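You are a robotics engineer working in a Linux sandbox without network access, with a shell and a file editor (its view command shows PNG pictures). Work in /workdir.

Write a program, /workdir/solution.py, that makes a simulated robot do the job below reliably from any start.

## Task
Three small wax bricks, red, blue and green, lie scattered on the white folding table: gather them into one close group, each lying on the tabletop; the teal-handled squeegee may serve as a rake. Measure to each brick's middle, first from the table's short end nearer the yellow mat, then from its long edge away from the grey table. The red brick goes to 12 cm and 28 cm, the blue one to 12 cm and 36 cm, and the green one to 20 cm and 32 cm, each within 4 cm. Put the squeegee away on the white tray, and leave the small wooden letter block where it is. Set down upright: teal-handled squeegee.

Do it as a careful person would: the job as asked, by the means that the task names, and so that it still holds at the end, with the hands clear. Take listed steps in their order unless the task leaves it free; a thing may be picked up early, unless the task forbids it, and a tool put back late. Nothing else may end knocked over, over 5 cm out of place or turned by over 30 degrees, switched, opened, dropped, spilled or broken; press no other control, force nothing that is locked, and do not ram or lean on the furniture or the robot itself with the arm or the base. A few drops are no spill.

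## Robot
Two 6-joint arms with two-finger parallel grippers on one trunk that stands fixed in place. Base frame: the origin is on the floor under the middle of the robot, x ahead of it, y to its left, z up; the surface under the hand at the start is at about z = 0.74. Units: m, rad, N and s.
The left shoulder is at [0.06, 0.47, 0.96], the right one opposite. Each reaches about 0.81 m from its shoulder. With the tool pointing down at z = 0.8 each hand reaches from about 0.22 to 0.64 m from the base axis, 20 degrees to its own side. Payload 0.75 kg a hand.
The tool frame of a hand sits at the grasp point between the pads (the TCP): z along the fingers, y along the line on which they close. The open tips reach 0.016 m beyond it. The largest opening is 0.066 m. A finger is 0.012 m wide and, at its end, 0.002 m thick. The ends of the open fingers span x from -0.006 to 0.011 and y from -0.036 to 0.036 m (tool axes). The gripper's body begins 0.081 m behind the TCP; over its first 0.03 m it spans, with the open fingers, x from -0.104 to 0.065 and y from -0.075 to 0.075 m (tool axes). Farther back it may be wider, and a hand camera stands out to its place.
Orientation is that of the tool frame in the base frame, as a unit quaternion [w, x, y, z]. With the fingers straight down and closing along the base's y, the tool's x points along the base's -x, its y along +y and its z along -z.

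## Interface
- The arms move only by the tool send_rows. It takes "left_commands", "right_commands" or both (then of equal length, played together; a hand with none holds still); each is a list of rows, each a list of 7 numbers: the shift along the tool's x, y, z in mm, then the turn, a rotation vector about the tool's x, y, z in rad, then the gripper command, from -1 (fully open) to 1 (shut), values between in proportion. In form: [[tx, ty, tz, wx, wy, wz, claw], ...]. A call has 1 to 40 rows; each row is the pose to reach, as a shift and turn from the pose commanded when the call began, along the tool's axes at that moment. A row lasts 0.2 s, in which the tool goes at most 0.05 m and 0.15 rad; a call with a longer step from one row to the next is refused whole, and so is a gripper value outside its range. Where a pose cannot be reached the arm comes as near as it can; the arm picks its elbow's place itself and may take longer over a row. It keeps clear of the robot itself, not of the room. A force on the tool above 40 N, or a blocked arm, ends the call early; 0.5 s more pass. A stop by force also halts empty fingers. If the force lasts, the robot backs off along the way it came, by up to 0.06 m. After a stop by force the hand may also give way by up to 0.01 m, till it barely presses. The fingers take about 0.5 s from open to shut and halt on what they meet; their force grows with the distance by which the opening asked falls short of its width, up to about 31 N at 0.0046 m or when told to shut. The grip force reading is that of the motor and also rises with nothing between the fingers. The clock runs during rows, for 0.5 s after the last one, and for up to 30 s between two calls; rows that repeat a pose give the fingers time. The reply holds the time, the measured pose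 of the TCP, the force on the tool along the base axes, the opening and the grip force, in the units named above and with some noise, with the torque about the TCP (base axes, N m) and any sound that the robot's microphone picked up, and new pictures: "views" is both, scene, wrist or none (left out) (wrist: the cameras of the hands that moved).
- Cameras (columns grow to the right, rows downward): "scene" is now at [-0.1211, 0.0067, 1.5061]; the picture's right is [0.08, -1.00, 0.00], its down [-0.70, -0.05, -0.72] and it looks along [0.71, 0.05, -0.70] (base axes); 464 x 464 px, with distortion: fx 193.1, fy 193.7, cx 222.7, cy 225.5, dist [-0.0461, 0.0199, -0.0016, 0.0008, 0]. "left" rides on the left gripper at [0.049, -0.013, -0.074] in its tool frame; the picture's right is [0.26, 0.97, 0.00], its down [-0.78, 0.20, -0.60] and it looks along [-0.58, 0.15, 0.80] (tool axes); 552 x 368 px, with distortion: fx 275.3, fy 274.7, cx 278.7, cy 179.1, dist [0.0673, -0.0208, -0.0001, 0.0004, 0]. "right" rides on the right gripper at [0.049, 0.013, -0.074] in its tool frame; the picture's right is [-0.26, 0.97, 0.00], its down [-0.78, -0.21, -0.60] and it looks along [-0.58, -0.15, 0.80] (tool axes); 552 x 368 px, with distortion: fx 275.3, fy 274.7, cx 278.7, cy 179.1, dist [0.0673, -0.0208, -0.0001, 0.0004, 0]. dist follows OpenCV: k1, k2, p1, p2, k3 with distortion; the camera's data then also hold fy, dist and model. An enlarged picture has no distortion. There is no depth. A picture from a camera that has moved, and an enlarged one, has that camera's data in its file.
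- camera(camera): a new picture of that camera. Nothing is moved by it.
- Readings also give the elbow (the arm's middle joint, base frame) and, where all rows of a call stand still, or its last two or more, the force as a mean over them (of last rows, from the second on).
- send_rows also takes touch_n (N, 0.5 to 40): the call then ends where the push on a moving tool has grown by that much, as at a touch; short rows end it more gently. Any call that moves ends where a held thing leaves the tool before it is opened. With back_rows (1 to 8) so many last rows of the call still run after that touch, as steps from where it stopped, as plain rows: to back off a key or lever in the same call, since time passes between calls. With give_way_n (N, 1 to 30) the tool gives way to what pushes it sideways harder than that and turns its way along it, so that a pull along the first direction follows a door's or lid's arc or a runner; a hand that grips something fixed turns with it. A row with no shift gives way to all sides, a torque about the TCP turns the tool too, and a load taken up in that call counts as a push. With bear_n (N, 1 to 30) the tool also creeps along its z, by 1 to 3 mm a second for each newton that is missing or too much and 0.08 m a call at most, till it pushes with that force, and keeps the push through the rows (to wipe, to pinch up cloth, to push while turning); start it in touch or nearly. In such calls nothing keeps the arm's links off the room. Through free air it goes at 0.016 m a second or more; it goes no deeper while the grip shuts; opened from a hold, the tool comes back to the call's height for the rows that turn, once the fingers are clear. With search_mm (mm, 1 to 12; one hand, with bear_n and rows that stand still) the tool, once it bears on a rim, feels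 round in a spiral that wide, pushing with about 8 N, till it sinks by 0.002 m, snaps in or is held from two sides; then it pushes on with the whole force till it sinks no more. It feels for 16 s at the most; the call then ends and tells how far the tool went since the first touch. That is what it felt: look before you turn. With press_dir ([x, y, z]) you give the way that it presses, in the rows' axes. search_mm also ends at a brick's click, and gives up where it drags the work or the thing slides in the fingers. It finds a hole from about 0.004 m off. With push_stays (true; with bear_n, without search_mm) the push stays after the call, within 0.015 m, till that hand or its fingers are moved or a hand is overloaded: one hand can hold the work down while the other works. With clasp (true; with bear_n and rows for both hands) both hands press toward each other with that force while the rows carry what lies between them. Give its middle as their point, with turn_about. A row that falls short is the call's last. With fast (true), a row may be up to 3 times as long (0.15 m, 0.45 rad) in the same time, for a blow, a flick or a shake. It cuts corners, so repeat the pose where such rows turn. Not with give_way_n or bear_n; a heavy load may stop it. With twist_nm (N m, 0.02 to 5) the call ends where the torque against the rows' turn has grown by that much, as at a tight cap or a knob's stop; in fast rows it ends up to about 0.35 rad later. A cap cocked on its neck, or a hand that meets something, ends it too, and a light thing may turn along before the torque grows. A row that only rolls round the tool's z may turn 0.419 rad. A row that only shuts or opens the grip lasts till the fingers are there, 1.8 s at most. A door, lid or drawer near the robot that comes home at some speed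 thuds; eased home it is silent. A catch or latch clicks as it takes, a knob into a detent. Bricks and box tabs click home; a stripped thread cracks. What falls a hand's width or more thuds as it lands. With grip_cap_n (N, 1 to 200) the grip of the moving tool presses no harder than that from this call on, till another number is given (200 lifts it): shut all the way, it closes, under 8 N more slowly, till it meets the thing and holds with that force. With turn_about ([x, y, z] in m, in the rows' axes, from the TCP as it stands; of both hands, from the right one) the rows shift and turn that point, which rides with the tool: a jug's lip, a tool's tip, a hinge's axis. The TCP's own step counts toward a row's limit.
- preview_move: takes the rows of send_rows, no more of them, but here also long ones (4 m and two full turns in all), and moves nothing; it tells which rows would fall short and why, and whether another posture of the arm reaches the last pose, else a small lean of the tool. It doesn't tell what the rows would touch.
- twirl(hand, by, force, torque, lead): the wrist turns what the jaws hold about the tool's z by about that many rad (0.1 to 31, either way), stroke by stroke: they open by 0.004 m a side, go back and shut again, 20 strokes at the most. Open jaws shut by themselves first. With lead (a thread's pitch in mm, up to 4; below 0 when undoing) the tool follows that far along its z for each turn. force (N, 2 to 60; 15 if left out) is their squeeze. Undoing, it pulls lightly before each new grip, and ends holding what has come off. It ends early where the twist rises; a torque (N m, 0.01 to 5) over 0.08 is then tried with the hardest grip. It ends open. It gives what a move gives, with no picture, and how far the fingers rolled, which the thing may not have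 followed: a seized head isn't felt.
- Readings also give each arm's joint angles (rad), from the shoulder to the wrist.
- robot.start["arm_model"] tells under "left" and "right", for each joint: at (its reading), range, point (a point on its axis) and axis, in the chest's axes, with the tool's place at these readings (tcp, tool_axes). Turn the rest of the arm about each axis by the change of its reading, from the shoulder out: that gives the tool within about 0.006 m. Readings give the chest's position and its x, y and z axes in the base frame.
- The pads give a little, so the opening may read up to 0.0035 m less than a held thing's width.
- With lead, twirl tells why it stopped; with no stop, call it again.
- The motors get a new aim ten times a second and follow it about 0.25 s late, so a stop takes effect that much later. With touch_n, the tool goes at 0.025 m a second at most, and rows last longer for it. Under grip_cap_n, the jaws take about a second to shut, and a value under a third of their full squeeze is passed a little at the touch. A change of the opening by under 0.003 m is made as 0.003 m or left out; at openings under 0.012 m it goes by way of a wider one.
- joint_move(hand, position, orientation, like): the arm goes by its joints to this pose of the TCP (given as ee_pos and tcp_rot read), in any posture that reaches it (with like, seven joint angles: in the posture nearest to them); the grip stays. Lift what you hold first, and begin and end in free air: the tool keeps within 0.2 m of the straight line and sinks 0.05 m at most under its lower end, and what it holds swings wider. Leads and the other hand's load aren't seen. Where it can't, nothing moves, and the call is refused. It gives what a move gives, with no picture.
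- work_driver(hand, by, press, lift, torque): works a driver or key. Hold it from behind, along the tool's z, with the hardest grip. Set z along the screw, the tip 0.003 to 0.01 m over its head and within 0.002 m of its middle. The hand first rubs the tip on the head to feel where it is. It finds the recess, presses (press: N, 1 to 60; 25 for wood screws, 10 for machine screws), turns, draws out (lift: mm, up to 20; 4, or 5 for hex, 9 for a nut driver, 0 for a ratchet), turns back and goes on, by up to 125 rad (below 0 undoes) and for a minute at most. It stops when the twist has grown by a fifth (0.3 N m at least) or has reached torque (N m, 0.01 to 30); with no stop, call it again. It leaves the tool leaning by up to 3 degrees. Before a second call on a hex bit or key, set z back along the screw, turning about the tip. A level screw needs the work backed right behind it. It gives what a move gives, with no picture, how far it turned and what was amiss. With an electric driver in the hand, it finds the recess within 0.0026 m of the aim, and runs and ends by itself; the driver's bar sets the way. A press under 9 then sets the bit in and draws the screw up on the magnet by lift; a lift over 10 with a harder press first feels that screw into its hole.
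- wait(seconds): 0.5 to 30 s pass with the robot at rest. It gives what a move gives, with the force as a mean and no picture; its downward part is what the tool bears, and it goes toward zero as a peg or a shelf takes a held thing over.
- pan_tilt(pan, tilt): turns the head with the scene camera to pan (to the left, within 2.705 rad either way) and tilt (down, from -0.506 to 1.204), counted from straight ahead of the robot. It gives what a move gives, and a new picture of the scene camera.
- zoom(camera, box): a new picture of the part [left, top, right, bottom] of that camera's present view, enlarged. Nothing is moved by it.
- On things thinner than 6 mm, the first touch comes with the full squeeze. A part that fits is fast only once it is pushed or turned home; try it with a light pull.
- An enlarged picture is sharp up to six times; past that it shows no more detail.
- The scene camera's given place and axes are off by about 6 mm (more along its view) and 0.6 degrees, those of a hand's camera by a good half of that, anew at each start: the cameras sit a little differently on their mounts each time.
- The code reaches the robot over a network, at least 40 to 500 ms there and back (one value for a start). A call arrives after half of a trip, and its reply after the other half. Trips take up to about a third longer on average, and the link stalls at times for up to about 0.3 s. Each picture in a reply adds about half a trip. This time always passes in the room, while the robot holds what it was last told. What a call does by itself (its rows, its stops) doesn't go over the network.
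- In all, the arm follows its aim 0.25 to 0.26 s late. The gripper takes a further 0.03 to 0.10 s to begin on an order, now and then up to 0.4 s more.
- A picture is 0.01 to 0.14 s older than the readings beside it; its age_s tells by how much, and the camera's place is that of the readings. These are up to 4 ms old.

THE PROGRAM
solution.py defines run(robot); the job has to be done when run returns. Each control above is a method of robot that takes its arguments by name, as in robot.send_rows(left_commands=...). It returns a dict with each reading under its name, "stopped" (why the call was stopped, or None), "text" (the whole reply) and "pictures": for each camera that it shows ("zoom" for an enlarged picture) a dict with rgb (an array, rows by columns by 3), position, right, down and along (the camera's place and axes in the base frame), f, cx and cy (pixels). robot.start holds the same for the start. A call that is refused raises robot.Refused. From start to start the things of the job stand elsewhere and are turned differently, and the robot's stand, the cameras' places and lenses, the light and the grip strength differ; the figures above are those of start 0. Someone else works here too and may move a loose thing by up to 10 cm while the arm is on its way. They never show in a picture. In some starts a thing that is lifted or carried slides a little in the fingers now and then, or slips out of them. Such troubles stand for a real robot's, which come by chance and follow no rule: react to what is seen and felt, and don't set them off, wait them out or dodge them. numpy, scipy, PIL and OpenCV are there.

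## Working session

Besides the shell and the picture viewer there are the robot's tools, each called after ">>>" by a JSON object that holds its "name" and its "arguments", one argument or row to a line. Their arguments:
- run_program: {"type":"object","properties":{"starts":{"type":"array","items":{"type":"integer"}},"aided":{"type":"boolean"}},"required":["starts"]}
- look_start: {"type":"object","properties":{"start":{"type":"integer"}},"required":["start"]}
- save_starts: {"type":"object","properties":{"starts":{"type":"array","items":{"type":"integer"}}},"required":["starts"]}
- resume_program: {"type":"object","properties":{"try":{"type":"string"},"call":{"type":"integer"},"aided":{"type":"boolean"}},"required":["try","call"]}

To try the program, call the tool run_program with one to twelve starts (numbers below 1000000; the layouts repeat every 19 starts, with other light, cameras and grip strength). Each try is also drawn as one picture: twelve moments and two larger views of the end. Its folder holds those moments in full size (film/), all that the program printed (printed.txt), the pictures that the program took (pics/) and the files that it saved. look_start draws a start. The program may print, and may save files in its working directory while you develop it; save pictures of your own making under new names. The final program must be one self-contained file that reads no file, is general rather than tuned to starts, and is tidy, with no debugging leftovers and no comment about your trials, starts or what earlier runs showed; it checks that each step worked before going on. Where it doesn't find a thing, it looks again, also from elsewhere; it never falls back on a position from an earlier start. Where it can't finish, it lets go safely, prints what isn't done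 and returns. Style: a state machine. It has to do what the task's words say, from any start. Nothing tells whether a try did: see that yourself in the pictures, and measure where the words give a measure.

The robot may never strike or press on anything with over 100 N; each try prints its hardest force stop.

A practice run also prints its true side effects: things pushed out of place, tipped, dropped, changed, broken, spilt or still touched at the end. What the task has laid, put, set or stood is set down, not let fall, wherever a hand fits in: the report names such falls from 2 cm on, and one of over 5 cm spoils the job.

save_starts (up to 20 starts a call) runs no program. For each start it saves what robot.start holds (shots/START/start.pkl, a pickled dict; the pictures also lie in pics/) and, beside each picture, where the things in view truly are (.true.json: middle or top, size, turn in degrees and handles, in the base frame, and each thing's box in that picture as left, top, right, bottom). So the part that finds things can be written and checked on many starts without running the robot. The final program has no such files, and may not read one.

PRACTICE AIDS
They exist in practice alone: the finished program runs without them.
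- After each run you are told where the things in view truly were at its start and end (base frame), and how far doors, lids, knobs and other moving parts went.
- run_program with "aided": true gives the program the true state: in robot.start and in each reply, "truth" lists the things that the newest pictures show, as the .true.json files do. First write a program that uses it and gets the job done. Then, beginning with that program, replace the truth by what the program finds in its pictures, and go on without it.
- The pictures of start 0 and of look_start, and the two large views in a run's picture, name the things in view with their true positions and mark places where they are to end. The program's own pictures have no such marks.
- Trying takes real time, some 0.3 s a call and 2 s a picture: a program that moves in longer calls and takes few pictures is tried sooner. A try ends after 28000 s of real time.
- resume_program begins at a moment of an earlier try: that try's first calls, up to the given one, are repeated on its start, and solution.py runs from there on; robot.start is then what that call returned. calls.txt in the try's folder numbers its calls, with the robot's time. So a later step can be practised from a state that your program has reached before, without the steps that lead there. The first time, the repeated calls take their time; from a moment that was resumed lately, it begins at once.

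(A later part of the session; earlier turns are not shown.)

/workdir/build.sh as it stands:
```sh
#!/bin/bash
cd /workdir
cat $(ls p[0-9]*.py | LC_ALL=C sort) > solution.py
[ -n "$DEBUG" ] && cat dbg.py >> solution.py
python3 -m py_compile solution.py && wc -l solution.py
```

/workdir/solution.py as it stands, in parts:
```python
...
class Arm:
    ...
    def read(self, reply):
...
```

```bash
cd /workdir && cat p1b_table.py; ./build.sh; python -m pyflakes solution.py 2>&1 | head; python - <<'E'
import ast,re
src=open('/workdir/solution.py').read(); t=ast.parse(src)
names=[n.name for n in ast.walk(t) if isinstance(n,(ast.FunctionDef,ast.ClassDef))]
print([n for n in names if len(re.findall(r'\b'+n+r'\b',src))<2])
print(max(len(l) for l in src.splitlines()), [w for w in ('open(','pickle','truth','import os','DEBUG','trial') if w in src])
E
```

```text
def sketch_table(view):
    """The table's place to a few centimetres: a bright band of its width that ends at a darker wall."""
    ahead, across = np.meshgrid(np.arange(0.45, 1.7, 0.02), np.arange(-1.0, 1.0, 0.005), indexing="ij")
    gap, best = int(Table.WIDTH / 0.005), (0.0, 0.0, 0.0)
    for yaw in np.radians(np.arange(-10, 10.1, 1.0)):
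        grey = np.nan_to_num(view.sample(view.grey, Table(0, 0, yaw).point(ahead, across)))
        rise = np.clip(grey[:, 6:] - grey[:, :-6], -0.15, 0.15).mean(axis=0)
        score = np.minimum(rise[:-gap], -rise[gap:]) + 0.25 * (rise[:-gap] - rise[gap:])
        best = max(best, (score.max(), across[0, 3 + score.argmax()], yaw))
    strength, right, yaw = best
    frame = Table(0, 0, yaw)
    ahead, across = np.meshgrid(np.arange(1.6, 2.6, 0.01), right + np.linspace(0.1, 0.64, 30), indexing="ij")
    grey = view.sample(view.grey, frame.point(ahead, across))
    fall = np.median(np.nan_to_num(grey[:-6] - grey[6:]), axis=1)
    if strength < 0.04 or fall.max() < 0.03:
        return None
    return Table(*frame.point(ahead[3 + fall.argmax(), 0] - Table.LENGTH, right)[:2], yaw)


# The table's lines: which coordinate is fixed on it, its value, and the way out of the table (0 for the fold).
RIGHT_EDGE, LEFT_EDGE = (1, 0.0, -1), (1, Table.WIDTH, 1)
NEAR_END, FOLD, FAR_END = (0, 0.0, -1), (0, Table.LENGTH / 2, 0), (0, Table.LENGTH, 1)


def line_marks(view, table, line, reach):
    """Rays (camera axes) to where the picture shows one of the table's lines, each followed by that line."""
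    axis, value, outward = line
    steps = np.linspace(-reach, reach, 61) * (outward or 1) * (2 if line == FAR_END else 1)
    marks = []
    for station in np.arange(0.12, 1.72, 0.05) if axis else np.arange(0.08, 0.68, 0.03):
        grid = np.meshgrid(value + steps, station + np.linspace(-0.015, 0.015, 7))
        points = table.point(*(grid[::-1] if axis else grid))
        grey = view.sample(view.grey, points).mean(axis=0)
        if not np.isfinite(grey).all() or grey[:8].mean() < 0.65 or (axis == 0 and grey.min() < 0.4):
            continue
        if outward:
            edge = np.r_[0, 0, grey[:-4] - grey[4:], 0, 0]
            first = int(np.argmax(edge > 0.5 * edge.max()))
            index = first + int(edge[first:first + 8].argmax())
        else:
            edge = np.median(grey) - grey
            index = int(edge.argmax())
        if edge[index] > 0.025 and 2 < index < 58:
            marks.append((*(points[3, index] - view.pos) @ view.rot, *line))
    return marks


def fit_table(zoom, table):
    """The table's place and the scene camera's correction that make its outline true to size; None if they can't.

    `zoom` gives an enlarged view of some points."""
    state = np.r_[table.corner[:2], heading_of(table.rot[:, 0]), np.zeros(6)]
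    spread = np.r_[np.inf, np.inf, 0.01, [0.007] * 3, [0.01] * 3]
    whole = zoom(table.patch(-0.15, 2.0))
    views = {RIGHT_EDGE: whole, LEFT_EDGE: whole, FAR_END: whole}

    def errors(state):
        whole.correct(state[3:])
        places = Table(*state[:3]).measure(whole.along_rays(marks[:, :3], TABLE_Z))
        axis, value = marks[:, 3].astype(int), marks[:, 4]
        blur = np.where(axis == 0, 0.004 + 0.004 * value, 0.003)
        return np.r_[(places[np.arange(len(marks)), axis] - value) / blur, state / spread]

    for step, reach in enumerate((0.06, 0.03, 0.07, 0.03, 0.02)):
        if step == 2:
            views.update({NEAR_END: whole, FOLD: zoom(table.patch(0.8, 1.0))})
        for view in views.values():
            view.correct(state[3:])
        marks = np.array([mark for line, view in views.items() for mark in line_marks(view, table, line, reach)])
        if len(marks) < 40:
            return None
        state = least_squares(errors, state, loss="cauchy", x_scale=0.01).x
        table = Table(*state[:3])
    good = Counter(tuple(line) for line in marks[np.abs(errors(state)[:len(marks)]) < 2, 3:])
    return (table, state[3:]) if min(good[RIGHT_EDGE], good[LEFT_EDGE], good[NEAR_END] + good[FOLD]) >= 10 else None
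1391 solution.py
python3.13: No module named pyflakes
[]
147 []
```

```bash
cd /workdir && md5sum solution.py && cp solution.py bak/final2.py && cat fin.py; tail -5 solution.py
```

```text
1443ef2d66559fe0cdcae082e24397eb  solution.py
import numpy as np
D={200:((1.14,.05),(.439,-.005),(.336,-.04),(.346,.04)),201:((1.14,-.1),(.425,-.145),(.352,-.185),(.345,-.103)),202:((1.19,-.05),(.495,-.088),(.396,-.138),(.401,-.064)),
203:((1.09,-.1),(.379,-.157),(.295,-.175),(.291,-.092)),204:((1.19,0),(.483,-.051),(.392,-.1),(.403,-.011)),205:((1.14,-.1),(.426,-.152),(.349,-.192),(.351,-.115)),
206:((1.14,-.05),(.431,-.1),(.341,-.138),(.351,-.068)),207:((1.09,-.05),(.381,-.105),(.298,-.138),(.302,-.054)),208:((1.09,-.1),(.387,-.153),(.289,-.191),(.297,-.125)),
209:((1.09,-.05),(.387,-.091),(.301,-.141),(.295,-.062)),210:((1.04,.05),(.332,.001),(.252,-.04),(.24,.048)),211:((1.19,-.1),(.48,-.15),(.4,-.185),(.398,-.109))}
for s,(t,*b) in D.items(): print(s,[round(1000*np.linalg.norm(np.array(p)-t-np.array(g))) for p,g in zip(b,((-.71,-.05),(-.79,-.09),(-.79,-.01)))])
        return None


def run(robot):
    Job(robot).run()
```

>>> {"name": "run_program", "arguments": {
  "starts": [230,231,232,233,234,235,236,237,238,239,240,241]
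}}

```text
start 230: the program ran to its end; ended at 252 s after 188 calls; force stops 0; side effects: none; picture: runs/037_start230/film.png
truly, at the start (base frame, m): encaustic wax cake middle [0.637, -0.149, 0.749], turned -169.0 degrees; white folding table top [1.19, -0.1, 0.74], turned 180.0 degrees; encaustic wax cake middle [0.675, -0.321, 0.749], turned -102.0 degrees; encaustic wax cake middle [0.586, 0.079, 0.749], turned -62.0 degrees; teal-handled squeegee middle [0.496, -0.374, 0.775], turned 138.0 degrees; gesso tray middle [0.348, 0.151, 0.749], turned 173.0 degrees; wood type letter A middle [0.68, -0.241, 0.751], turned 180.0 degrees; paint jar lid middle [0.577, 0.405, 0.9], turned 114.0 degrees; paint jar middle [0.577, 0.405, 0.865], turned 114.0 degrees; paint jar lid middle [0.669, 0.338, 0.9], turned 114.0 degrees; paint jar middle [0.669, 0.338, 0.865], turned 114.0 degrees; paint jar lid middle [0.578, 0.405, 0.817], turned 105.0 degrees
truly, at the end (base frame, m): encaustic wax cake middle [0.493, -0.152, 0.749], turned -161.0 degrees; white folding table top [1.19, -0.1, 0.74], turned 180.0 degrees; encaustic wax cake middle [0.403, -0.19, 0.749], turned -76.0 degrees; encaustic wax cake middle [0.406, -0.104, 0.749], turned -85.0 degrees; teal-handled squeegee middle [0.349, 0.154, 0.787], turned -128.0 degrees; gesso tray middle [0.348, 0.151, 0.749], turned 173.0 degrees; paint jar lid middle [0.577, 0.405, 0.9], turned 114.0 degrees; paint jar middle [0.577, 0.405, 0.865], turned 114.0 degrees; paint jar lid middle [0.52, 0.6, 0.809], turned 160.0 degrees; paint jar lid middle [0.578, 0.405, 0.817], turned 105.0 degrees; paint jar middle [0.52, 0.6, 0.778], turned 160.0 degrees; paint jar middle [0.578, 0.405,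 0.782], turned 105.0 degrees; paint jar lid middle [0.669, 0.338, 0.9], turned 114.0 degrees; paint jar lid middle [0.702, 0.452, 0.9], turned 114.0 degrees; flat paint brush middle [0.32, 0.74, 0.745], turned -177.0 degrees; fluid paint bottle lid middle [0.62, 0.67, 0.847], turned -170.0 degrees

start 231: the program ran to its end; ended at 246 s after 207 calls; force stops 0; side effects: none; picture: runs/037_start231/film.png
truly, at the start (base frame, m): encaustic wax cake middle [0.668, -0.18, 0.749], turned 68.0 degrees; white folding table top [1.19, -0.1, 0.74], turned 180.0 degrees; encaustic wax cake middle [0.568, -0.353, 0.749], turned -152.0 degrees; encaustic wax cake middle [0.385, -0.019, 0.749], turned -161.0 degrees; teal-handled squeegee middle [0.44, -0.361, 0.775], turned -72.0 degrees; gesso tray middle [0.405, 0.174, 0.749], turned 170.0 degrees; wood type letter A middle [0.636, -0.28, 0.751], turned 180.0 degrees; paint jar lid middle [0.577, 0.405, 0.9], turned 114.0 degrees; paint jar lid middle [0.669, 0.338, 0.9], turned 114.0 degrees; paint jar middle [0.577, 0.405, 0.865], turned 114.0 degrees
truly, at the end (base frame, m): encaustic wax cake middle [0.481, -0.153, 0.749], turned 81.0 degrees; white folding table top [1.19, -0.1, 0.74], turned 180.0 degrees; encaustic wax cake middle [0.398, -0.192, 0.749], turned -179.0 degrees; encaustic wax cake middle [0.403, -0.11, 0.749], turned -179.0 degrees; teal-handled squeegee middle [0.409, 0.17, 0.787], turned 50.0 degrees; gesso tray middle [0.406, 0.174, 0.749], turned 170.0 degrees; paint jar lid middle [0.577, 0.405, 0.9], turned 114.0 degrees; paint jar middle [0.577, 0.405, 0.865], turned 114.0 degrees; paint jar lid middle [0.52, 0.6, 0.809], turned 160.0 degrees; paint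 jar lid middle [0.578, 0.405, 0.817], turned 105.0 degrees; paint jar middle [0.52, 0.6, 0.778], turned 160.0 degrees; paint jar middle [0.578, 0.405, 0.782], turned 105.0 degrees; paint jar lid middle [0.669, 0.338, 0.9], turned 114.0 degrees; paint jar lid middle [0.702, 0.452, 0.9], turned 114.0 degrees; flat paint brush middle [0.32, 0.74, 0.745], turned -177.0 degrees; paint jar middle [0.669, 0.338, 0.865], turned 114.0 degrees

start 232: the program ran to its end; ended at 265 s after 215 calls; force stops 0; side effects: none; picture: runs/037_start232/film.png
truly, at the start (base frame, m): encaustic wax cake middle [0.595, -0.059, 0.749], turned 73.0 degrees; white folding table top [1.19, 0.1, 0.74], turned 180.0 degrees; encaustic wax cake middle [0.53, -0.153, 0.749], turned 166.0 degrees; encaustic wax cake middle [0.68, 0.16, 0.749], turned -69.0 degrees; teal-handled squeegee middle [0.393, -0.217, 0.775], turned 84.0 degrees; gesso tray middle [0.419, 0.294, 0.749], turned -144.0 degrees; wood type letter A middle [0.757, -0.08, 0.751], turned 180.0 degrees
truly, at the end (base frame, m): encaustic wax cake middle [0.493, 0.04, 0.749], turned 85.0 degrees; white folding table top [1.19, 0.1, 0.74], turned 180.0 degrees; encaustic wax cake middle [0.395, 0.016, 0.749], turned 179.0 degrees; encaustic wax cake middle [0.404, 0.112, 0.749], turned -88.0 degrees; teal-handled squeegee middle [0.421, 0.292, 0.787], turned 92.0 degrees; gesso tray middle [0.419, 0.294, 0.749], turned -144.0 degrees; paint jar lid middle [0.577, 0.605, 0.9], turned 114.0 degrees; paint jar middle [0.577, 0.605, 0.865], turned 114.0 degrees; paint jar lid middle [0.578, 0.605, 0.817], turned 105.0 degrees; paint jar lid middle [0.669, 0.538, 0.9], turned 114.0 degrees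; paint jar middle [0.578, 0.605, 0.782], turned 105.0 degrees; paint jar middle [0.669, 0.538, 0.865], turned 114.0 degrees; paint jar lid middle [0.67, 0.538, 0.817], turned 105.0 degrees; paint jar middle [0.67, 0.538, 0.782], turned 105.0 degrees; paint jar lid middle [0.702, 0.652, 0.9], turned 114.0 degrees; paint jar lid middle [0.52, 0.8, 0.809], turned 160.0 degrees

start 233: the program ran to its end; ended at 284 s after 248 calls; force stops 0; side effects: none; picture: runs/037_start233/film.png
truly, at the start (base frame, m): encaustic wax cake middle [0.656, -0.238, 0.749], turned 180.0 degrees; white folding table top [1.19, -0.1, 0.74], turned -180.0 degrees; encaustic wax cake middle [0.575, -0.216, 0.749], turned 162.0 degrees; encaustic wax cake middle [0.581, -0.073, 0.749], turned -85.0 degrees; teal-handled squeegee middle [0.375, -0.282, 0.775], turned 8.0 degrees; gesso tray middle [0.449, 0.102, 0.749], turned 97.0 degrees; wood type letter A middle [0.68, -0.321, 0.751], turned -180.0 degrees
truly, at the end (base frame, m): encaustic wax cake middle [0.498, -0.158, 0.749], turned -165.0 degrees; white folding table top [1.19, -0.1, 0.74], turned -180.0 degrees; encaustic wax cake middle [0.4, -0.179, 0.749], turned 44.0 degrees; encaustic wax cake middle [0.401, -0.106, 0.749], turned -74.0 degrees; teal-handled squeegee middle [0.448, 0.1, 0.787], turned -28.0 degrees; gesso tray middle [0.45, 0.101, 0.749], turned 97.0 degrees; paint jar lid middle [0.577, 0.405, 0.9], turned 114.0 degrees; paint jar middle [0.577, 0.405, 0.865], turned 114.0 degrees; paint jar lid middle [0.52, 0.6, 0.809], turned 160.0 degrees; paint jar lid middle [0.578, 0.405, 0.817], turned 105.0 degrees; paint jar middle [0.52, 0.6, 0.778], turned 160.0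 degrees; paint jar middle [0.578, 0.405, 0.782], turned 105.0 degrees; paint jar lid middle [0.669, 0.338, 0.9], turned 114.0 degrees; flat paint brush middle [0.32, 0.74, 0.745], turned -177.0 degrees; paint jar lid middle [0.702, 0.452, 0.9], turned 114.0 degrees; paint jar middle [0.669, 0.338, 0.865], turned 114.0 degrees

start 234: the program ran to its end; ended at 222 s after 213 calls; force stops 0; side effects: none; picture: runs/037_start234/film.png
truly, at the start (base frame, m): encaustic wax cake middle [0.542, -0.174, 0.749], turned 177.0 degrees; white folding table top [1.14, -0.1, 0.74], turned 180.0 degrees; encaustic wax cake middle [0.542, -0.319, 0.749], turned 16.0 degrees; encaustic wax cake middle [0.614, 0.114, 0.749], turned 65.0 degrees; teal-handled squeegee middle [0.414, -0.394, 0.775], turned 122.0 degrees; gesso tray middle [0.357, 0.123, 0.749], turned 83.0 degrees; paint jar lid middle [0.619, 0.338, 0.9], turned 114.0 degrees; paint jar middle [0.619, 0.338, 0.865], turned 114.0 degrees; paint jar lid middle [0.62, 0.338, 0.817], turned 105.0 degrees; paint jar lid middle [0.527, 0.405, 0.9], turned 114.0 degrees; wood type letter A middle [0.758, -0.28, 0.751], turned 180.0 degrees; paint jar middle [0.527, 0.405, 0.865], turned 114.0 degrees; paint jar middle [0.62, 0.338, 0.782], turned 105.0 degrees; paint jar lid middle [0.528, 0.405, 0.817], turned 105.0 degrees; paint jar middle [0.528, 0.405, 0.782], turned 105.0 degrees
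truly, at the end (base frame, m): encaustic wax cake middle [0.426, -0.143, 0.749], turned 84.0 degrees; white folding table top [1.14, -0.1, 0.74], turned 180.0 degrees; encaustic wax cake middle [0.341, -0.192, 0.749], turned -5.0 degrees; encaustic wax cake middle [0.348, -0.115, 0.749], turned 3.0 degrees; teal-handled squeegee middle [0.358, 0.125, 0.787], turned 142.0 degrees; gesso tray middle [0.358, 0.123, 0.749], turned 83.0 degrees; paint jar lid middle [0.527, 0.405, 0.9], turned 114.0 degrees; paint jar middle [0.527, 0.405, 0.865], turned 114.0 degrees; paint jar lid middle [0.47, 0.6, 0.809], turned 160.0 degrees; paint jar lid middle [0.528, 0.405, 0.817], turned 105.0 degrees; paint jar middle [0.47, 0.6, 0.778], turned 160.0 degrees; paint jar middle [0.528, 0.405, 0.782], turned 105.0 degrees; paint jar lid middle [0.619, 0.338, 0.9], turned 114.0 degrees; paint jar lid middle [0.652, 0.452, 0.9], turned 114.0 degrees; paint jar middle [0.619, 0.338, 0.865], turned 114.0 degrees; paint jar middle [0.652, 0.452, 0.865], turned 114.0 degrees

start 235: the program ran to its end; ended at 237 s after 207 calls; force stops 0; side effects: none; picture: runs/037_start235/film.png
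truly, at the start (base frame, m): encaustic wax cake middle [0.691, -0.217, 0.749], turned 31.0 degrees; white folding table top [1.14, -0.15, 0.74], turned -180.0 degrees; encaustic wax cake middle [0.513, -0.461, 0.749], turned -74.0 degrees; encaustic wax cake middle [0.486, -0.052, 0.749], turned -125.0 degrees; teal-handled squeegee middle [0.297, -0.359, 0.775], turned -24.0 degrees; gesso tray middle [0.362, 0.144, 0.749], turned -6.0 degrees; wood type letter A middle [0.63, -0.309, 0.751], turned -180.0 degrees; paint jar lid middle [0.619, 0.288, 0.9], turned 114.0 degrees; paint jar lid middle [0.527, 0.355, 0.9], turned 114.0 degrees; paint jar middle [0.619, 0.288, 0.865], turned 114.0 degrees; paint jar middle [0.527, 0.355, 0.865], turned 114.0 degrees; paint jar lid middle [0.62, 0.288, 0.817], turned 105.0 degrees; paint jar lid middle [0.528, 0.355, 0.817], turned 105.0 degrees; paint jar middle [0.62, 0.288, 0.782], turned 105.0 degrees; paint jar middle [0.528, 0.355, 0.782], turned 105.0 degrees
truly, at the end (base frame, m): encaustic wax cake middle [0.43, -0.206, 0.749], turned 45.0 degrees; white folding table top [1.14, -0.15, 0.74], turned -180.0 degrees; encaustic wax cake middle [0.346, -0.225, 0.749], turned -86.0 degrees; encaustic wax cake middle [0.35, -0.152, 0.749], turned -119.0 degrees; teal-handled squeegee middle [0.363, 0.147, 0.787], turned 51.0 degrees; gesso tray middle [0.362, 0.144, 0.749], turned -6.0 degrees; paint jar lid middle [0.527, 0.355, 0.9], turned 114.0 degrees; paint jar lid middle [0.47, 0.55, 0.809], turned 160.0 degrees; paint jar middle [0.527, 0.355, 0.865], turned 114.0 degrees; paint jar middle [0.47, 0.55, 0.778], turned 160.0 degrees; paint jar lid middle [0.528, 0.355, 0.817], turned 105.0 degrees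; fluid paint bottle lid middle [0.57, 0.62, 0.847], turned -170.0 degrees; paint jar middle [0.528, 0.355, 0.782], turned 105.0 degrees; paint jar lid middle [0.652, 0.402, 0.9], turned 114.0 degrees; paint jar lid middle [0.619, 0.288, 0.9], turned 114.0 degrees; paint jar middle [0.652, 0.402, 0.865], turned 114.0 degrees

start 236: the program ran to its end; ended at 231 s after 162 calls; force stops 0; side effects: none; picture: runs/037_start236/film.png
truly, at the start (base frame, m): encaustic wax cake middle [0.683, -0.183, 0.749], turned -133.0 degrees; white folding table top [1.09, -0.1, 0.74], turned 180.0 degrees; encaustic wax cake middle [0.55, -0.209, 0.749], turned 176.0 degrees; encaustic wax cake middle [0.632, 0.116, 0.749], turned -100.0 degrees; teal-handled squeegee middle [0.399, -0.279, 0.775], turned -75.0 degrees; gesso tray middle [0.4, 0.068, 0.749], turned 3.0 degrees; paint jar lid middle [0.569, 0.338, 0.9], turned 114.0 degrees; paint jar middle [0.569, 0.338, 0.865], turned 114.0 degrees; paint jar lid middle [0.477, 0.405, 0.9], turned 114.0 degrees; paint jar lid middle [0.57, 0.338, 0.817], turned 105.0 degrees; paint jar middle [0.477, 0.405, 0.865], turned 114.0 degrees; paint jar middle [0.57, 0.338, 0.782], turned 105.0 degrees; paint jar lid middle [0.478, 0.405, 0.817], turned 105.0 degrees; paint jar middle [0.478, 0.405, 0.782], turned 105.0 degrees; wood type letter A middle [0.707, -0.28, 0.751], turned 180.0 degrees; paint jar lid middle [0.602, 0.452, 0.9], turned 114.0 degrees
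truly, at the end (base frame, m): encaustic wax cake middle [0.381, -0.163, 0.749], turned -114.0 degrees; white folding table top [1.09, -0.1, 0.74], turned 180.0 degrees; encaustic wax cake middle [0.295, -0.187, 0.749], turned 105.0 degrees; encaustic wax cake middle [0.303, -0.122, 0.749], turned -158.0 degrees; teal-handled squeegee middle [0.398, 0.073, 0.787], turned -120.0 degrees; gesso tray middle [0.402, 0.071, 0.749], turned 3.0 degrees; paint jar lid middle [0.477, 0.405, 0.9], turned 114.0 degrees; paint jar middle [0.477, 0.405, 0.865], turned 114.0 degrees; paint jar lid middle [0.478, 0.405, 0.817], turned 105.0 degrees; paint jar lid middle [0.42, 0.6, 0.809], turned 160.0 degrees; paint jar middle [0.478, 0.405, 0.782], turned 105.0 degrees; paint jar lid middle [0.602, 0.452, 0.9], turned 114.0 degrees; paint jar middle [0.42, 0.6, 0.778], turned 160.0 degrees; paint jar lid middle [0.569, 0.338, 0.9], turned 114.0 degrees; paint jar middle [0.602, 0.452, 0.865], turned 114.0 degrees; paint jar middle [0.569, 0.338, 0.865], turned 114.0 degrees

start 237: the program ran to its end; ended at 309 s after 239 calls; force stops 0; side effects: none; picture: runs/037_start237/film.png
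truly, at the start (base frame, m): encaustic wax cake middle [0.637, -0.081, 0.749], turned 95.0 degrees; white folding table top [1.24, -0.05, 0.74], turned -180.0 degrees; encaustic wax cake middle [0.461, -0.326, 0.749], turned -159.0 degrees; encaustic wax cake middle [0.659, 0.107, 0.749], turned -64.0 degrees; teal-handled squeegee middle [0.447, -0.214, 0.775], turned 174.0 degrees; gesso tray middle [0.396, 0.161, 0.749], turned 21.0 degrees; wood type letter A middle [0.73, -0.277, 0.751], turned -180.0 degrees; paint jar lid middle [0.627, 0.455, 0.9], turned 114.0 degrees; paint jar middle [0.627, 0.455, 0.865], turned 114.0 degrees; paint jar lid middle [0.719, 0.388, 0.9], turned 114.0 degrees; paint jar lid middle [0.628, 0.455, 0.817], turned 105.0 degrees; paint jar middle [0.719, 0.388, 0.865], turned 114.0 degrees; paint jar middle [0.628, 0.455, 0.782], turned 105.0 degrees; paint jar lid middle [0.72, 0.388, 0.817], turned 105.0 degrees; paint jar middle [0.72, 0.388, 0.782], turned 105.0 degrees
truly, at the end (base frame, m): encaustic wax cake middle [0.533, -0.115, 0.749], turned 96.0 degrees; white folding table top [1.24, -0.05, 0.74], turned -180.0 degrees; encaustic wax cake middle [0.448, -0.135, 0.749], turned 4.0 degrees; encaustic wax cake middle [0.457, -0.046, 0.749], turned -82.0 degrees; teal-handled squeegee middle [0.4, 0.165, 0.787], turned 142.0 degrees; gesso tray middle [0.398, 0.16, 0.749], turned 21.0 degrees; paint jar lid middle [0.627, 0.455, 0.9], turned 114.0 degrees; paint jar middle [0.627, 0.455, 0.865], turned 114.0 degrees; paint jar lid middle [0.628, 0.455, 0.817], turned 105.0 degrees; paint jar lid middle [0.57, 0.65, 0.809], turned 160.0 degrees; paint jar middle [0.628, 0.455, 0.782], turned 105.0 degrees;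 paint jar middle [0.57, 0.65, 0.778], turned 160.0 degrees; paint jar lid middle [0.719, 0.388, 0.9], turned 114.0 degrees; paint jar middle [0.719, 0.388, 0.865], turned 114.0 degrees; flat paint brush middle [0.37, 0.79, 0.745], turned -177.0 degrees; paint jar lid middle [0.752, 0.502, 0.9], turned 114.0 degrees

start 238: the program ran to its end; ended at 222 s after 186 calls; force stops 0; side effects: none; picture: runs/037_start238/film.png
truly, at the start (base frame, m): encaustic wax cake middle [0.599, -0.064, 0.749], turned 17.0 degrees; white folding table top [1.14, 0.05, 0.74], turned -180.0 degrees; encaustic wax cake middle [0.548, -0.191, 0.749], turned 107.0 degrees; encaustic wax cake middle [0.638, 0.077, 0.749], turned 38.0 degrees; teal-handled squeegee middle [0.332, -0.252, 0.775], turned 53.0 degrees; gesso tray middle [0.394, 0.225, 0.749], turned 158.0 degrees; wood type letter A middle [0.63, -0.161, 0.751], turned -180.0 degrees
truly, at the end (base frame, m): encaustic wax cake middle [0.431, -0.001, 0.749], turned 32.0 degrees; white folding table top [1.14, 0.05, 0.74], turned -180.0 degrees; encaustic wax cake middle [0.34, -0.039, 0.749], turned 91.0 degrees; encaustic wax cake middle [0.35, 0.047, 0.749], turned 16.0 degrees; teal-handled squeegee middle [0.389, 0.23, 0.787], turned -142.0 degrees; gesso tray middle [0.395, 0.226, 0.749], turned 158.0 degrees; paint jar lid middle [0.527, 0.555, 0.9], turned 114.0 degrees; paint jar middle [0.527, 0.555, 0.865], turned 114.0 degrees; paint jar lid middle [0.528, 0.555, 0.817], turned 105.0 degrees; paint jar lid middle [0.619, 0.488, 0.9], turned 114.0 degrees; paint jar middle [0.528, 0.555, 0.782], turned 105.0 degrees; paint jar middle [0.619, 0.488, 0.865], turned 114.0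 degrees; paint jar lid middle [0.62, 0.488, 0.817], turned 105.0 degrees; paint jar lid middle [0.652, 0.602, 0.9], turned 114.0 degrees; paint jar middle [0.62, 0.488, 0.782], turned 105.0 degrees; paint jar lid middle [0.47, 0.75, 0.809], turned 160.0 degrees

start 239: the program ran to its end; ended at 234 s after 212 calls; force stops 0; side effects: none; picture: runs/037_start239/film.png
truly, at the start (base frame, m): encaustic wax cake middle [0.554, -0.214, 0.749], turned -123.0 degrees; white folding table top [1.14, -0.1, 0.74], turned -180.0 degrees; encaustic wax cake middle [0.619, -0.321, 0.749], turned -34.0 degrees; encaustic wax cake middle [0.529, 0.119, 0.749], turned -169.0 degrees; teal-handled squeegee middle [0.42, -0.425, 0.775], turned -51.0 degrees; gesso tray middle [0.381, 0.185, 0.749], turned 127.0 degrees; wood type letter A middle [0.735, -0.28, 0.751], turned -180.0 degrees
truly, at the end (base frame, m): encaustic wax cake middle [0.424, -0.144, 0.749], turned -89.0 degrees; white folding table top [1.14, -0.1, 0.74], turned -180.0 degrees; encaustic wax cake middle [0.347, -0.188, 0.749], turned 1.0 degrees; encaustic wax cake middle [0.348, -0.11, 0.749], turned -177.0 degrees; teal-handled squeegee middle [0.383, 0.188, 0.787], turned 72.0 degrees; gesso tray middle [0.381, 0.185, 0.749], turned 127.0 degrees; paint jar lid middle [0.527, 0.405, 0.9], turned 114.0 degrees; paint jar middle [0.527, 0.405, 0.865], turned 114.0 degrees; paint jar lid middle [0.47, 0.6, 0.809], turned 160.0 degrees; paint jar lid middle [0.528, 0.405, 0.817], turned 105.0 degrees; paint jar middle [0.47, 0.6, 0.778], turned 160.0 degrees; paint jar middle [0.528, 0.405, 0.782], turned 105.0 degrees; paint jar lid middle [0.619, 0.338, 0.9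], turned 114.0 degrees; paint jar lid middle [0.652, 0.452, 0.9], turned 114.0 degrees; paint jar middle [0.619, 0.338, 0.865], turned 114.0 degrees; paint jar middle [0.652, 0.452, 0.865], turned 114.0 degrees

start 240: the program ran to its end; ended at 275 s after 224 calls; force stops 0; side effects: none; picture: runs/037_start240/film.png
truly, at the start (base frame, m): encaustic wax cake middle [0.579, -0.187, 0.749], turned -174.0 degrees; white folding table top [1.19, -0.05, 0.74], turned 180.0 degrees; encaustic wax cake middle [0.445, -0.315, 0.749], turned -93.0 degrees; encaustic wax cake middle [0.585, -0.018, 0.749], turned 95.0 degrees; teal-handled squeegee middle [0.351, -0.267, 0.775], turned 92.0 degrees; gesso tray middle [0.359, 0.205, 0.749], turned 157.0 degrees; wood type letter A middle [0.637, -0.23, 0.751], turned 180.0 degrees
truly, at the end (base frame, m): encaustic wax cake middle [0.483, -0.1, 0.749], turned 72.0 degrees; white folding table top [1.19, -0.05, 0.74], turned 180.0 degrees; encaustic wax cake middle [0.391, -0.136, 0.749], turned -78.0 degrees; encaustic wax cake middle [0.402, -0.062, 0.749], turned 104.0 degrees; teal-handled squeegee middle [0.359, 0.213, 0.787], turned 33.0 degrees; gesso tray middle [0.359, 0.206, 0.749], turned 157.0 degrees; paint jar lid middle [0.577, 0.455, 0.9], turned 114.0 degrees; paint jar middle [0.577, 0.455, 0.865], turned 114.0 degrees; paint jar lid middle [0.578, 0.455, 0.817], turned 105.0 degrees; paint jar lid middle [0.52, 0.65, 0.809], turned 160.0 degrees; paint jar middle [0.578, 0.455, 0.782], turned 105.0 degrees; paint jar middle [0.52, 0.65, 0.778], turned 160.0 degrees; paint jar lid middle [0.669, 0.388, 0.9], turned 114.0 degrees; paint jar middle [0.669, 0.388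, 0.865], turned 114.0 degrees; paint jar lid middle [0.702, 0.502, 0.9], turned 114.0 degrees; paint jar lid middle [0.67, 0.388, 0.817], turned 105.0 degrees

start 241: the program ran to its end; ended at 320 s after 264 calls; force stops 0; side effects: none; picture: runs/037_start241/film.png
truly, at the start (base frame, m): encaustic wax cake middle [0.652, -0.122, 0.749], turned 153.0 degrees; white folding table top [1.09, -0.1, 0.74], turned -180.0 degrees; encaustic wax cake middle [0.628, -0.394, 0.749], turned -43.0 degrees; encaustic wax cake middle [0.577, 0.12, 0.749], turned 134.0 degrees; teal-handled squeegee middle [0.288, -0.405, 0.775], turned 74.0 degrees; gesso tray middle [0.337, 0.106, 0.749], turned -120.0 degrees; paint jar lid middle [0.42, 0.6, 0.809], turned 160.0 degrees; fluid paint bottle lid middle [0.52, 0.67, 0.847], turned -170.0 degrees; paint jar middle [0.42, 0.6, 0.778], turned 160.0 degrees; fluid paint bottle middle [0.52, 0.67, 0.798], turned -170.0 degrees; paint jar lid middle [0.477, 0.405, 0.9], turned 114.0 degrees; paint jar middle [0.477, 0.405, 0.865], turned 114.0 degrees; painters tape roll middle [0.39, 0.79, 0.754], turned -180.0 degrees; paint jar lid middle [0.478, 0.405, 0.817], turned 105.0 degrees; paint jar lid middle [0.602, 0.452, 0.9], turned 114.0 degrees; paint jar lid middle [0.628, 0.565, 0.817], turned 105.0 degrees
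truly, at the end (base frame, m): encaustic wax cake middle [0.379, -0.14, 0.749], turned 108.0 degrees; white folding table top [1.09, -0.1, 0.74], turned -180.0 degrees; encaustic wax cake middle [0.299, -0.185, 0.749], turned -103.0 degrees; encaustic wax cake middle [0.294, -0.115, 0.749], turned 168.0 degrees; teal-handled squeegee middle [0.338, 0.098, 0.787], turned 176.0 degrees; gesso tray middle [0.338, 0.105, 0.749], turned -120.0 degrees; paint jar lid middle [0.477, 0.405, 0.9], turned 114.0 degrees; paint jar middle [0.477, 0.405, 0.865], turned 114.0 degrees; paint jar lid middle [0.478, 0.405, 0.817], turned 105.0 degrees; paint jar lid middle [0.42, 0.6, 0.809], turned 160.0 degrees; paint jar middle [0.478, 0.405, 0.782], turned 105.0 degrees; paint jar middle [0.42, 0.6, 0.778], turned 160.0 degrees; paint jar lid middle [0.602, 0.452, 0.9], turned 114.0 degrees; paint jar lid middle [0.569, 0.338, 0.9], turned 114.0 degrees; paint jar middle [0.602, 0.452, 0.865], turned 114.0 degrees; paint jar middle [0.569, 0.338, 0.865], turned 114.0 degrees
```

```bash
cd /workdir && cat > fin2.py <<'E'
import numpy as np
D={230:((1.19,-.1),(.493,-.152),(.403,-.19),(.406,-.104)),231:((1.19,-.1),(.481,-.153),(.398,-.192),(.403,-.11)),232:((1.19,.1),(.493,.04),(.395,.016),(.404,.112)),
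233:((1.19,-.1),(.498,-.158),(.4,-.179),(.401,-.106)),234:((1.14,-.1),(.426,-.143),(.341,-.192),(.348,-.115)),235:((1.14,-.15),(.43,-.206),(.346,-.225),(.35,-.152)),
236:((1.09,-.1),(.381,-.163),(.295,-.187),(.303,-.122)),237:((1.24,-.05),(.533,-.115),(.448,-.135),(.457,-.046)),238:((1.14,.05),(.431,-.001),(.34,-.039),(.35,.047)),
239:((1.14,-.1),(.424,-.144),(.347,-.188),(.348,-.11)),240:((1.19,-.05),(.483,-.1),(.391,-.136),(.402,-.062)),241:((1.09,-.1),(.379,-.14),(.299,-.185),(.294,-.115))}
for s,(t,*b) in D.items(): print(s,[round(1000*np.linalg.norm(np.array(p)-t-np.array(g))) for p,g in zip(b,((-.71,-.05),(-.79,-.09),(-.79,-.01)))])
E
python fin2.py; cat runs/037_*/printed.txt | sort | uniq -c | head
```

```text
230 [13, 3, 8]
231 [3, 3, 3]
232 [16, 8, 22]
233 [20, 11, 4]
234 [8, 9, 5]
235 [6, 16, 8]
236 [13, 6, 12]
237 [15, 5, 16]
238 [1, 10, 7]
239 [8, 4, 2]
240 [3, 10, 3]
241 [10, 5, 8]
```

>>> {"name": "run_program", "arguments": {
  "starts": [242,243,244,245,246,247,248]
}}

```text
start 242: the program ran to its end; ended at 287 s after 249 calls; force stops 0; side effects: none; picture: runs/038_start242/film.png
truly, at the start (base frame, m): encaustic wax cake middle [0.52, -0.155, 0.749], turned 143.0 degrees; white folding table top [1.19, 0.0, 0.74], turned 180.0 degrees; encaustic wax cake middle [0.61, -0.168, 0.749], turned 163.0 degrees; encaustic wax cake middle [0.581, 0.047, 0.749], turned -3.0 degrees; teal-handled squeegee middle [0.484, -0.246, 0.775], turned -168.0 degrees; gesso tray middle [0.393, 0.228, 0.749], turned -180.0 degrees; wood type letter A middle [0.68, -0.217, 0.751], turned 180.0 degrees; paint jar lid middle [0.669, 0.438, 0.9], turned 114.0 degrees; paint jar middle [0.669, 0.438, 0.865], turned 114.0 degrees
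truly, at the end (base frame, m): encaustic wax cake middle [0.491, -0.051, 0.749], turned 152.0 degrees; white folding table top [1.19, 0.0, 0.74], turned 180.0 degrees; encaustic wax cake middle [0.402, -0.083, 0.749], turned 176.0 degrees; encaustic wax cake middle [0.404, -0.002, 0.749], turned -3.0 degrees; teal-handled squeegee middle [0.388, 0.23, 0.787], turned -125.0 degrees; gesso tray middle [0.392, 0.227, 0.749], turned -180.0 degrees; paint jar lid middle [0.577, 0.505, 0.9], turned 114.0 degrees; paint jar middle [0.577, 0.505, 0.865], turned 114.0 degrees; paint jar lid middle [0.578, 0.505, 0.817], turned 105.0 degrees; paint jar middle [0.578, 0.505, 0.782], turned 105.0 degrees; paint jar lid middle [0.669, 0.438, 0.9], turned 114.0 degrees; paint jar lid middle [0.52, 0.7, 0.809], turned 160.0 degrees; paint jar middle [0.669, 0.438, 0.865], turned 114.0 degrees; paint jar middle [0.52, 0.7, 0.778], turned 160.0 degrees; paint jar lid middle [0.67, 0.438, 0.817], turned 105.0 degrees; paint jar lid middle [0.702, 0.552, 0.9], turned 114.0 degrees

start 243: the program ran to its end; ended at 228 s after 210 calls; force stops 0; side effects: none; picture: runs/038_start243/film.png
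truly, at the start (base frame, m): encaustic wax cake middle [0.572, -0.148, 0.749], turned -9.0 degrees; white folding table top [1.14, -0.1, 0.74], turned 180.0 degrees; encaustic wax cake middle [0.522, -0.262, 0.749], turned -15.0 degrees; encaustic wax cake middle [0.513, 0.006, 0.749], turned -139.0 degrees; teal-handled squeegee middle [0.29, -0.298, 0.775], turned -149.0 degrees; gesso tray middle [0.363, 0.045, 0.749], turned 24.0 degrees; wood type letter A middle [0.586, -0.28, 0.751], turned 180.0 degrees
truly, at the end (base frame, m): encaustic wax cake middle [0.422, -0.143, 0.749], turned -89.0 degrees; white folding table top [1.14, -0.1, 0.74], turned 180.0 degrees; encaustic wax cake middle [0.346, -0.189, 0.749], turned 5.0 degrees; encaustic wax cake middle [0.345, -0.114, 0.749], turned -179.0 degrees; teal-handled squeegee middle [0.363, 0.048, 0.787], turned -102.0 degrees; gesso tray middle [0.363, 0.044, 0.749], turned 24.0 degrees; paint jar lid middle [0.527, 0.405, 0.9], turned 114.0 degrees; paint jar middle [0.527, 0.405, 0.865], turned 114.0 degrees; paint jar lid middle [0.47, 0.6, 0.809], turned 160.0 degrees; paint jar lid middle [0.528, 0.405, 0.817], turned 105.0 degrees; paint jar middle [0.47, 0.6, 0.778], turned 160.0 degrees; paint jar middle [0.528, 0.405, 0.782], turned 105.0 degrees; paint jar lid middle [0.619, 0.338, 0.9], turned 114.0 degrees; paint jar lid middle [0.652, 0.452, 0.9], turned 114.0 degrees; paint jar middle [0.619, 0.338, 0.865], turned 114.0 degrees; paint jar middle [0.652, 0.452, 0.865], turned 114.0 degrees

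start 244: the program ran to its end; ended at 204 s after 190 calls; force stops 0; side effects: none; picture: runs/038_start244/film.png
truly, at the start (base frame, m): encaustic wax cake middle [0.565, -0.019, 0.749], turned -158.0 degrees; white folding table top [1.14, -0.05, 0.74], turned 180.0 degrees; encaustic wax cake middle [0.534, -0.178, 0.749], turned -134.0 degrees; encaustic wax cake middle [0.557, 0.109, 0.749], turned -121.0 degrees; teal-handled squeegee middle [0.304, -0.38, 0.775], turned 44.0 degrees; gesso tray middle [0.382, 0.163, 0.749], turned -132.0 degrees; wood type letter A middle [0.63, -0.267, 0.751], turned 180.0 degrees; paint jar lid middle [0.527, 0.455, 0.9], turned 114.0 degrees; paint jar lid middle [0.619, 0.388, 0.9], turned 114.0 degrees; paint jar middle [0.527, 0.455, 0.865], turned 114.0 degrees; paint jar middle [0.619, 0.388, 0.865], turned 114.0 degrees; paint jar lid middle [0.528, 0.455, 0.817], turned 105.0 degrees; paint jar lid middle [0.62, 0.388, 0.817], turned 105.0 degrees
truly, at the end (base frame, m): encaustic wax cake middle [0.426, -0.099, 0.749], turned -154.0 degrees; white folding table top [1.14, -0.05, 0.74], turned 180.0 degrees; encaustic wax cake middle [0.348, -0.135, 0.749], turned -90.0 degrees; encaustic wax cake middle [0.342, -0.07, 0.749], turned 179.0 degrees; teal-handled squeegee middle [0.382, 0.164, 0.787], turned -11.0 degrees; gesso tray middle [0.383, 0.163, 0.749], turned -132.0 degrees; paint jar lid middle [0.527, 0.455, 0.9], turned 114.0 degrees; paint jar middle [0.527, 0.455, 0.865], turned 114.0 degrees; paint jar lid middle [0.528, 0.455, 0.817], turned 105.0 degrees; paint jar middle [0.528, 0.455, 0.782], turned 105.0 degrees; paint jar lid middle [0.47, 0.65, 0.809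], turned 160.0 degrees; paint jar lid middle [0.619, 0.388, 0.9], turned 114.0 degrees; paint jar middle [0.619, 0.388, 0.865], turned 114.0 degrees; paint jar middle [0.47, 0.65, 0.778], turned 160.0 degrees; paint jar lid middle [0.652, 0.502, 0.9], turned 114.0 degrees; paint jar middle [0.652, 0.502, 0.865], turned 114.0 degrees

start 245: the program ran to its end; ended at 267 s after 218 calls; force stops 0; side effects: none; picture: runs/038_start245/film.png
truly, at the start (base frame, m): encaustic wax cake middle [0.607, -0.07, 0.749], turned 149.0 degrees; white folding table top [1.09, -0.05, 0.74], turned 180.0 degrees; encaustic wax cake middle [0.579, -0.255, 0.749], turned 170.0 degrees; encaustic wax cake middle [0.443, -0.021, 0.749], turned -105.0 degrees; teal-handled squeegee middle [0.361, -0.321, 0.775], turned 130.0 degrees; gesso tray middle [0.406, 0.19, 0.749], turned -88.0 degrees; wood type letter A middle [0.653, -0.23, 0.751], turned 180.0 degrees; paint jar lid middle [0.569, 0.388, 0.9], turned 114.0 degrees; paint jar middle [0.569, 0.388, 0.865], turned 114.0 degrees; paint jar lid middle [0.477, 0.455, 0.9], turned 114.0 degrees; paint jar lid middle [0.57, 0.388, 0.817], turned 105.0 degrees; paint jar middle [0.477, 0.455, 0.865], turned 114.0 degrees; paint jar lid middle [0.478, 0.455, 0.817], turned 105.0 degrees; paint jar middle [0.57, 0.388, 0.782], turned 105.0 degrees
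truly, at the end (base frame, m): encaustic wax cake middle [0.388, -0.098, 0.749], turned -120.0 degrees; white folding table top [1.09, -0.05, 0.74], turned 180.0 degrees; encaustic wax cake middle [0.29, -0.141, 0.749], turned -180.0 degrees; encaustic wax cake middle [0.297, -0.054, 0.749], turned 179.0 degrees; teal-handled squeegee middle [0.404, 0.19, 0.787], turned -146.0 degrees; gesso tray middle [0.406, 0.19, 0.749], turned -88.0 degrees; paint jar lid middle [0.477, 0.455, 0.9], turned 114.0 degrees; paint jar middle [0.477, 0.455, 0.865], turned 114.0 degrees; paint jar lid middle [0.478, 0.455, 0.817], turned 105.0 degrees; paint jar lid middle [0.569, 0.388, 0.9], turned 114.0 degrees; paint jar middle [0.478, 0.455, 0.782], turned 105.0 degrees; paint jar lid middle [0.42, 0.65, 0.809], turned 160.0 degrees; paint jar middle [0.569, 0.388, 0.865], turned 114.0 degrees; paint jar lid middle [0.602, 0.502, 0.9], turned 114.0 degrees; paint jar middle [0.602, 0.502, 0.865], turned 114.0 degrees; paint jar middle [0.42, 0.65, 0.778], turned 160.0 degrees

start 246: the program ran to its end; ended at 243 s after 180 calls; force stops 0; side effects: none; picture: runs/038_start246/film.png
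truly, at the start (base frame, m): encaustic wax cake middle [0.67, -0.185, 0.749], turned -47.0 degrees; white folding table top [1.09, -0.1, 0.74], turned -180.0 degrees; encaustic wax cake middle [0.469, -0.259, 0.749], turned -167.0 degrees; encaustic wax cake middle [0.611, 0.07, 0.749], turned 99.0 degrees; teal-handled squeegee middle [0.329, -0.333, 0.775], turned -111.0 degrees; gesso tray middle [0.357, 0.071, 0.749], turned 25.0 degrees; paint jar lid middle [0.569, 0.338, 0.9], turned 114.0 degrees; paint jar middle [0.569, 0.338, 0.865], turned 114.0 degrees; paint jar lid middle [0.57, 0.338, 0.817], turned 105.0 degrees; paint jar lid middle [0.477, 0.405, 0.9], turned 114.0 degrees; paint jar middle [0.57, 0.338, 0.782], turned 105.0 degrees; paint jar middle [0.477, 0.405, 0.865], turned 114.0 degrees; wood type letter A middle [0.625, -0.28, 0.751], turned -180.0 degrees; paint jar lid middle [0.478, 0.405, 0.817], turned 105.0 degrees; paint jar middle [0.478, 0.405, 0.782], turned 105.0 degrees; paint jar lid middle [0.602, 0.452, 0.9], turned 114.0 degrees
truly, at the end (base frame, m): encaustic wax cake middle [0.38, -0.149, 0.749], turned -27.0 degrees; white folding table top [1.09, -0.1, 0.74], turned -180.0 degrees; encaustic wax cake middle [0.287, -0.188, 0.749], turned -179.0 degrees; encaustic wax cake middle [0.297, -0.116, 0.749], turned 3.0 degrees; teal-handled squeegee middle [0.356, 0.075, 0.787], turned -97.0 degrees; gesso tray middle [0.357, 0.072, 0.749], turned 25.0 degrees; paint jar lid middle [0.477, 0.405, 0.9], turned 114.0 degrees; paint jar middle [0.477, 0.405, 0.865], turned 114.0 degrees; paint jar lid middle [0.478, 0.405, 0.817], turned 105.0 degrees; paint jar lid middle [0.42, 0.6, 0.809], turned 160.0 degrees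; paint jar middle [0.478, 0.405, 0.782], turned 105.0 degrees; paint jar middle [0.42, 0.6, 0.778], turned 160.0 degrees; paint jar lid middle [0.602, 0.452, 0.9], turned 114.0 degrees; paint jar lid middle [0.569, 0.338, 0.9], turned 114.0 degrees; paint jar middle [0.602, 0.452, 0.865], turned 114.0 degrees; paint jar middle [0.569, 0.338, 0.865], turned 114.0 degrees

start 247: the program ran to its end; ended at 264 s after 231 calls; force stops 0; side effects: none; picture: runs/038_start247/film.png
truly, at the start (base frame, m): encaustic wax cake middle [0.565, 0.02, 0.749], turned -35.0 degrees; white folding table top [1.09, -0.05, 0.74], turned 180.0 degrees; encaustic wax cake middle [0.505, -0.299, 0.749], turned -147.0 degrees; encaustic wax cake middle [0.626, 0.146, 0.749], turned 74.0 degrees; teal-handled squeegee middle [0.387, -0.364, 0.775], turned -168.0 degrees; gesso tray middle [0.385, 0.244, 0.749], turned -24.0 degrees; paint jar lid middle [0.569, 0.388, 0.9], turned 114.0 degrees; paint jar middle [0.569, 0.388, 0.865], turned 114.0 degrees; paint jar lid middle [0.57, 0.388, 0.817], turned 105.0 degrees; paint jar middle [0.57, 0.388, 0.782], turned 105.0 degrees; paint jar lid middle [0.477, 0.455, 0.9], turned 114.0 degrees; paint jar middle [0.477, 0.455, 0.865], turned 114.0 degrees; paint jar lid middle [0.478, 0.455, 0.817], turned 105.0 degrees; paint jar middle [0.478, 0.455, 0.782], turned 105.0 degrees; wood type letter A middle [0.673, -0.23, 0.751], turned 180.0 degrees
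truly, at the end (base frame, m): encaustic wax cake middle [0.38, -0.1, 0.749], turned -48.0 degrees; white folding table top [1.09, -0.05, 0.74], turned 180.0 degrees; encaustic wax cake middle [0.302, -0.15, 0.749], turned -115.0 degrees; encaustic wax cake middle [0.291, -0.069, 0.749], turned -18.0 degrees; teal-handled squeegee middle [0.387, 0.242, 0.787], turned 97.0 degrees; gesso tray middle [0.385, 0.243, 0.749], turned -24.0 degrees; paint jar lid middle [0.477, 0.455, 0.9], turned 114.0 degrees; paint jar middle [0.477, 0.455, 0.865], turned 114.0 degrees; paint jar lid middle [0.478, 0.455, 0.817], turned 105.0 degrees; paint jar lid middle [0.569, 0.388, 0.9], turned 114.0 degrees; paint jar middle [0.478, 0.455, 0.782], turned 105.0 degrees; paint jar lid middle [0.42, 0.65, 0.809], turned 160.0 degrees; paint jar middle [0.569, 0.388, 0.865], turned 114.0 degrees; paint jar lid middle [0.602, 0.502, 0.9], turned 114.0 degrees; paint jar middle [0.602, 0.502, 0.865], turned 114.0 degrees; paint jar middle [0.42, 0.65, 0.778], turned 160.0 degrees

start 248: the program ran to its end; ended at 298 s after 236 calls; force stops 0; side effects: none; picture: runs/038_start248/film.png
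truly, at the start (base frame, m): encaustic wax cake middle [0.589, 0.079, 0.749], turned 56.0 degrees; white folding table top [1.04, 0.05, 0.74], turned 180.0 degrees; encaustic wax cake middle [0.602, -0.242, 0.749], turned -164.0 degrees; encaustic wax cake middle [0.588, 0.256, 0.749], turned -50.0 degrees; teal-handled squeegee middle [0.515, -0.156, 0.775], turned 11.0 degrees; gesso tray middle [0.436, 0.255, 0.749], turned 75.0 degrees; paint jar lid middle [0.519, 0.488, 0.9], turned 114.0 degrees; paint jar middle [0.519, 0.488, 0.865], turned 114.0 degrees; wood type letter A middle [0.722, -0.13, 0.751], turned 180.0 degrees; paint jar lid middle [0.52, 0.488, 0.817], turned 105.0 degrees; paint jar lid middle [0.427, 0.555, 0.9], turned 114.0 degrees; paint jar middle [0.52, 0.488, 0.782], turned 105.0 degrees; paint jar middle [0.427, 0.555, 0.865], turned 114.0 degrees; paint jar lid middle [0.428, 0.555, 0.817], turned 105.0 degrees; paint jar middle [0.428, 0.555, 0.782], turned 105.0 degrees
truly, at the end (base frame, m): encaustic wax cake middle [0.335, -0.013, 0.749], turned -42.0 degrees; white folding table top [1.04, 0.05, 0.74], turned 180.0 degrees; encaustic wax cake middle [0.254, -0.033, 0.749], turned -107.0 degrees; encaustic wax cake middle [0.258, 0.036, 0.749], turned 168.0 degrees; teal-handled squeegee middle [0.44, 0.254, 0.787], turned -159.0 degrees; gesso tray middle [0.438, 0.255, 0.749], turned 75.0 degrees; paint jar lid middle [0.427, 0.555, 0.9], turned 114.0 degrees; paint jar middle [0.427, 0.555, 0.865], turned 114.0 degrees; paint jar lid middle [0.519, 0.488, 0.9], turned 114.0 degrees; paint jar lid middle [0.428, 0.555, 0.817], turned 105.0 degrees; paint jar middle [0.519, 0.488, 0.865], turned 114.0 degrees; paint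 jar lid middle [0.52, 0.488, 0.817], turned 105.0 degrees; paint jar middle [0.428, 0.555, 0.782], turned 105.0 degrees; paint jar lid middle [0.552, 0.602, 0.9], turned 114.0 degrees; paint jar middle [0.552, 0.602, 0.865], turned 114.0 degrees; paint jar middle [0.52, 0.488, 0.782], turned 105.0 degrees
```

```bash
cd /workdir && cat > fin3.py <<'E'
import numpy as np
D={242:((1.19,0),(.491,-.051),(.402,-.083),(.404,-.002)),243:((1.14,-.1),(.422,-.143),(.346,-.189),(.345,-.114)),244:((1.14,-.05),(.426,-.099),(.348,-.135),(.342,-.07)),
245:((1.09,-.05),(.388,-.098),(.29,-.141),(.297,-.054)),246:((1.09,-.1),(.38,-.149),(.287,-.188),(.297,-.116)),247:((1.09,-.05),(.38,-.1),(.302,-.15),(.291,-.069)),248:((1.04,.05),(.335,-.013),(.254,-.033),(.258,.036))}
for s,(t,*b) in D.items(): print(s,[round(1000*np.linalg.norm(np.array(p)-t-np.array(g))) for p,g in zip(b,((-.71,-.05),(-.79,-.09),(-.79,-.01)))])
E
python fin3.py; cat runs/03[78]_*/printed.txt | sort | uniq -c | head; md5sum solution.py bak/final2.py; ls runs/038_start248 runs/038_start248/film
```

```text
242 [11, 7, 9]
243 [11, 4, 6]
244 [4, 5, 13]
245 [8, 10, 7]
246 [1, 13, 7]
247 [0, 10, 13]
248 [14, 8, 9]
1443ef2d66559fe0cdcae082e24397eb  solution.py
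1443ef2d66559fe0cdcae082e24397eb  bak/final2.py
runs/038_start248:
calls.txt
film
film.png
pics
printed.txt
solution.py

runs/038_start248/film:
00_0s.png
01_16s.png
02_42s.png
03_60s.png
04_80s.png
05_102s.png
06_130s.png
07_153s.png
08_179s.png
09_211s.png
10_265s.png
11_298s.png
```

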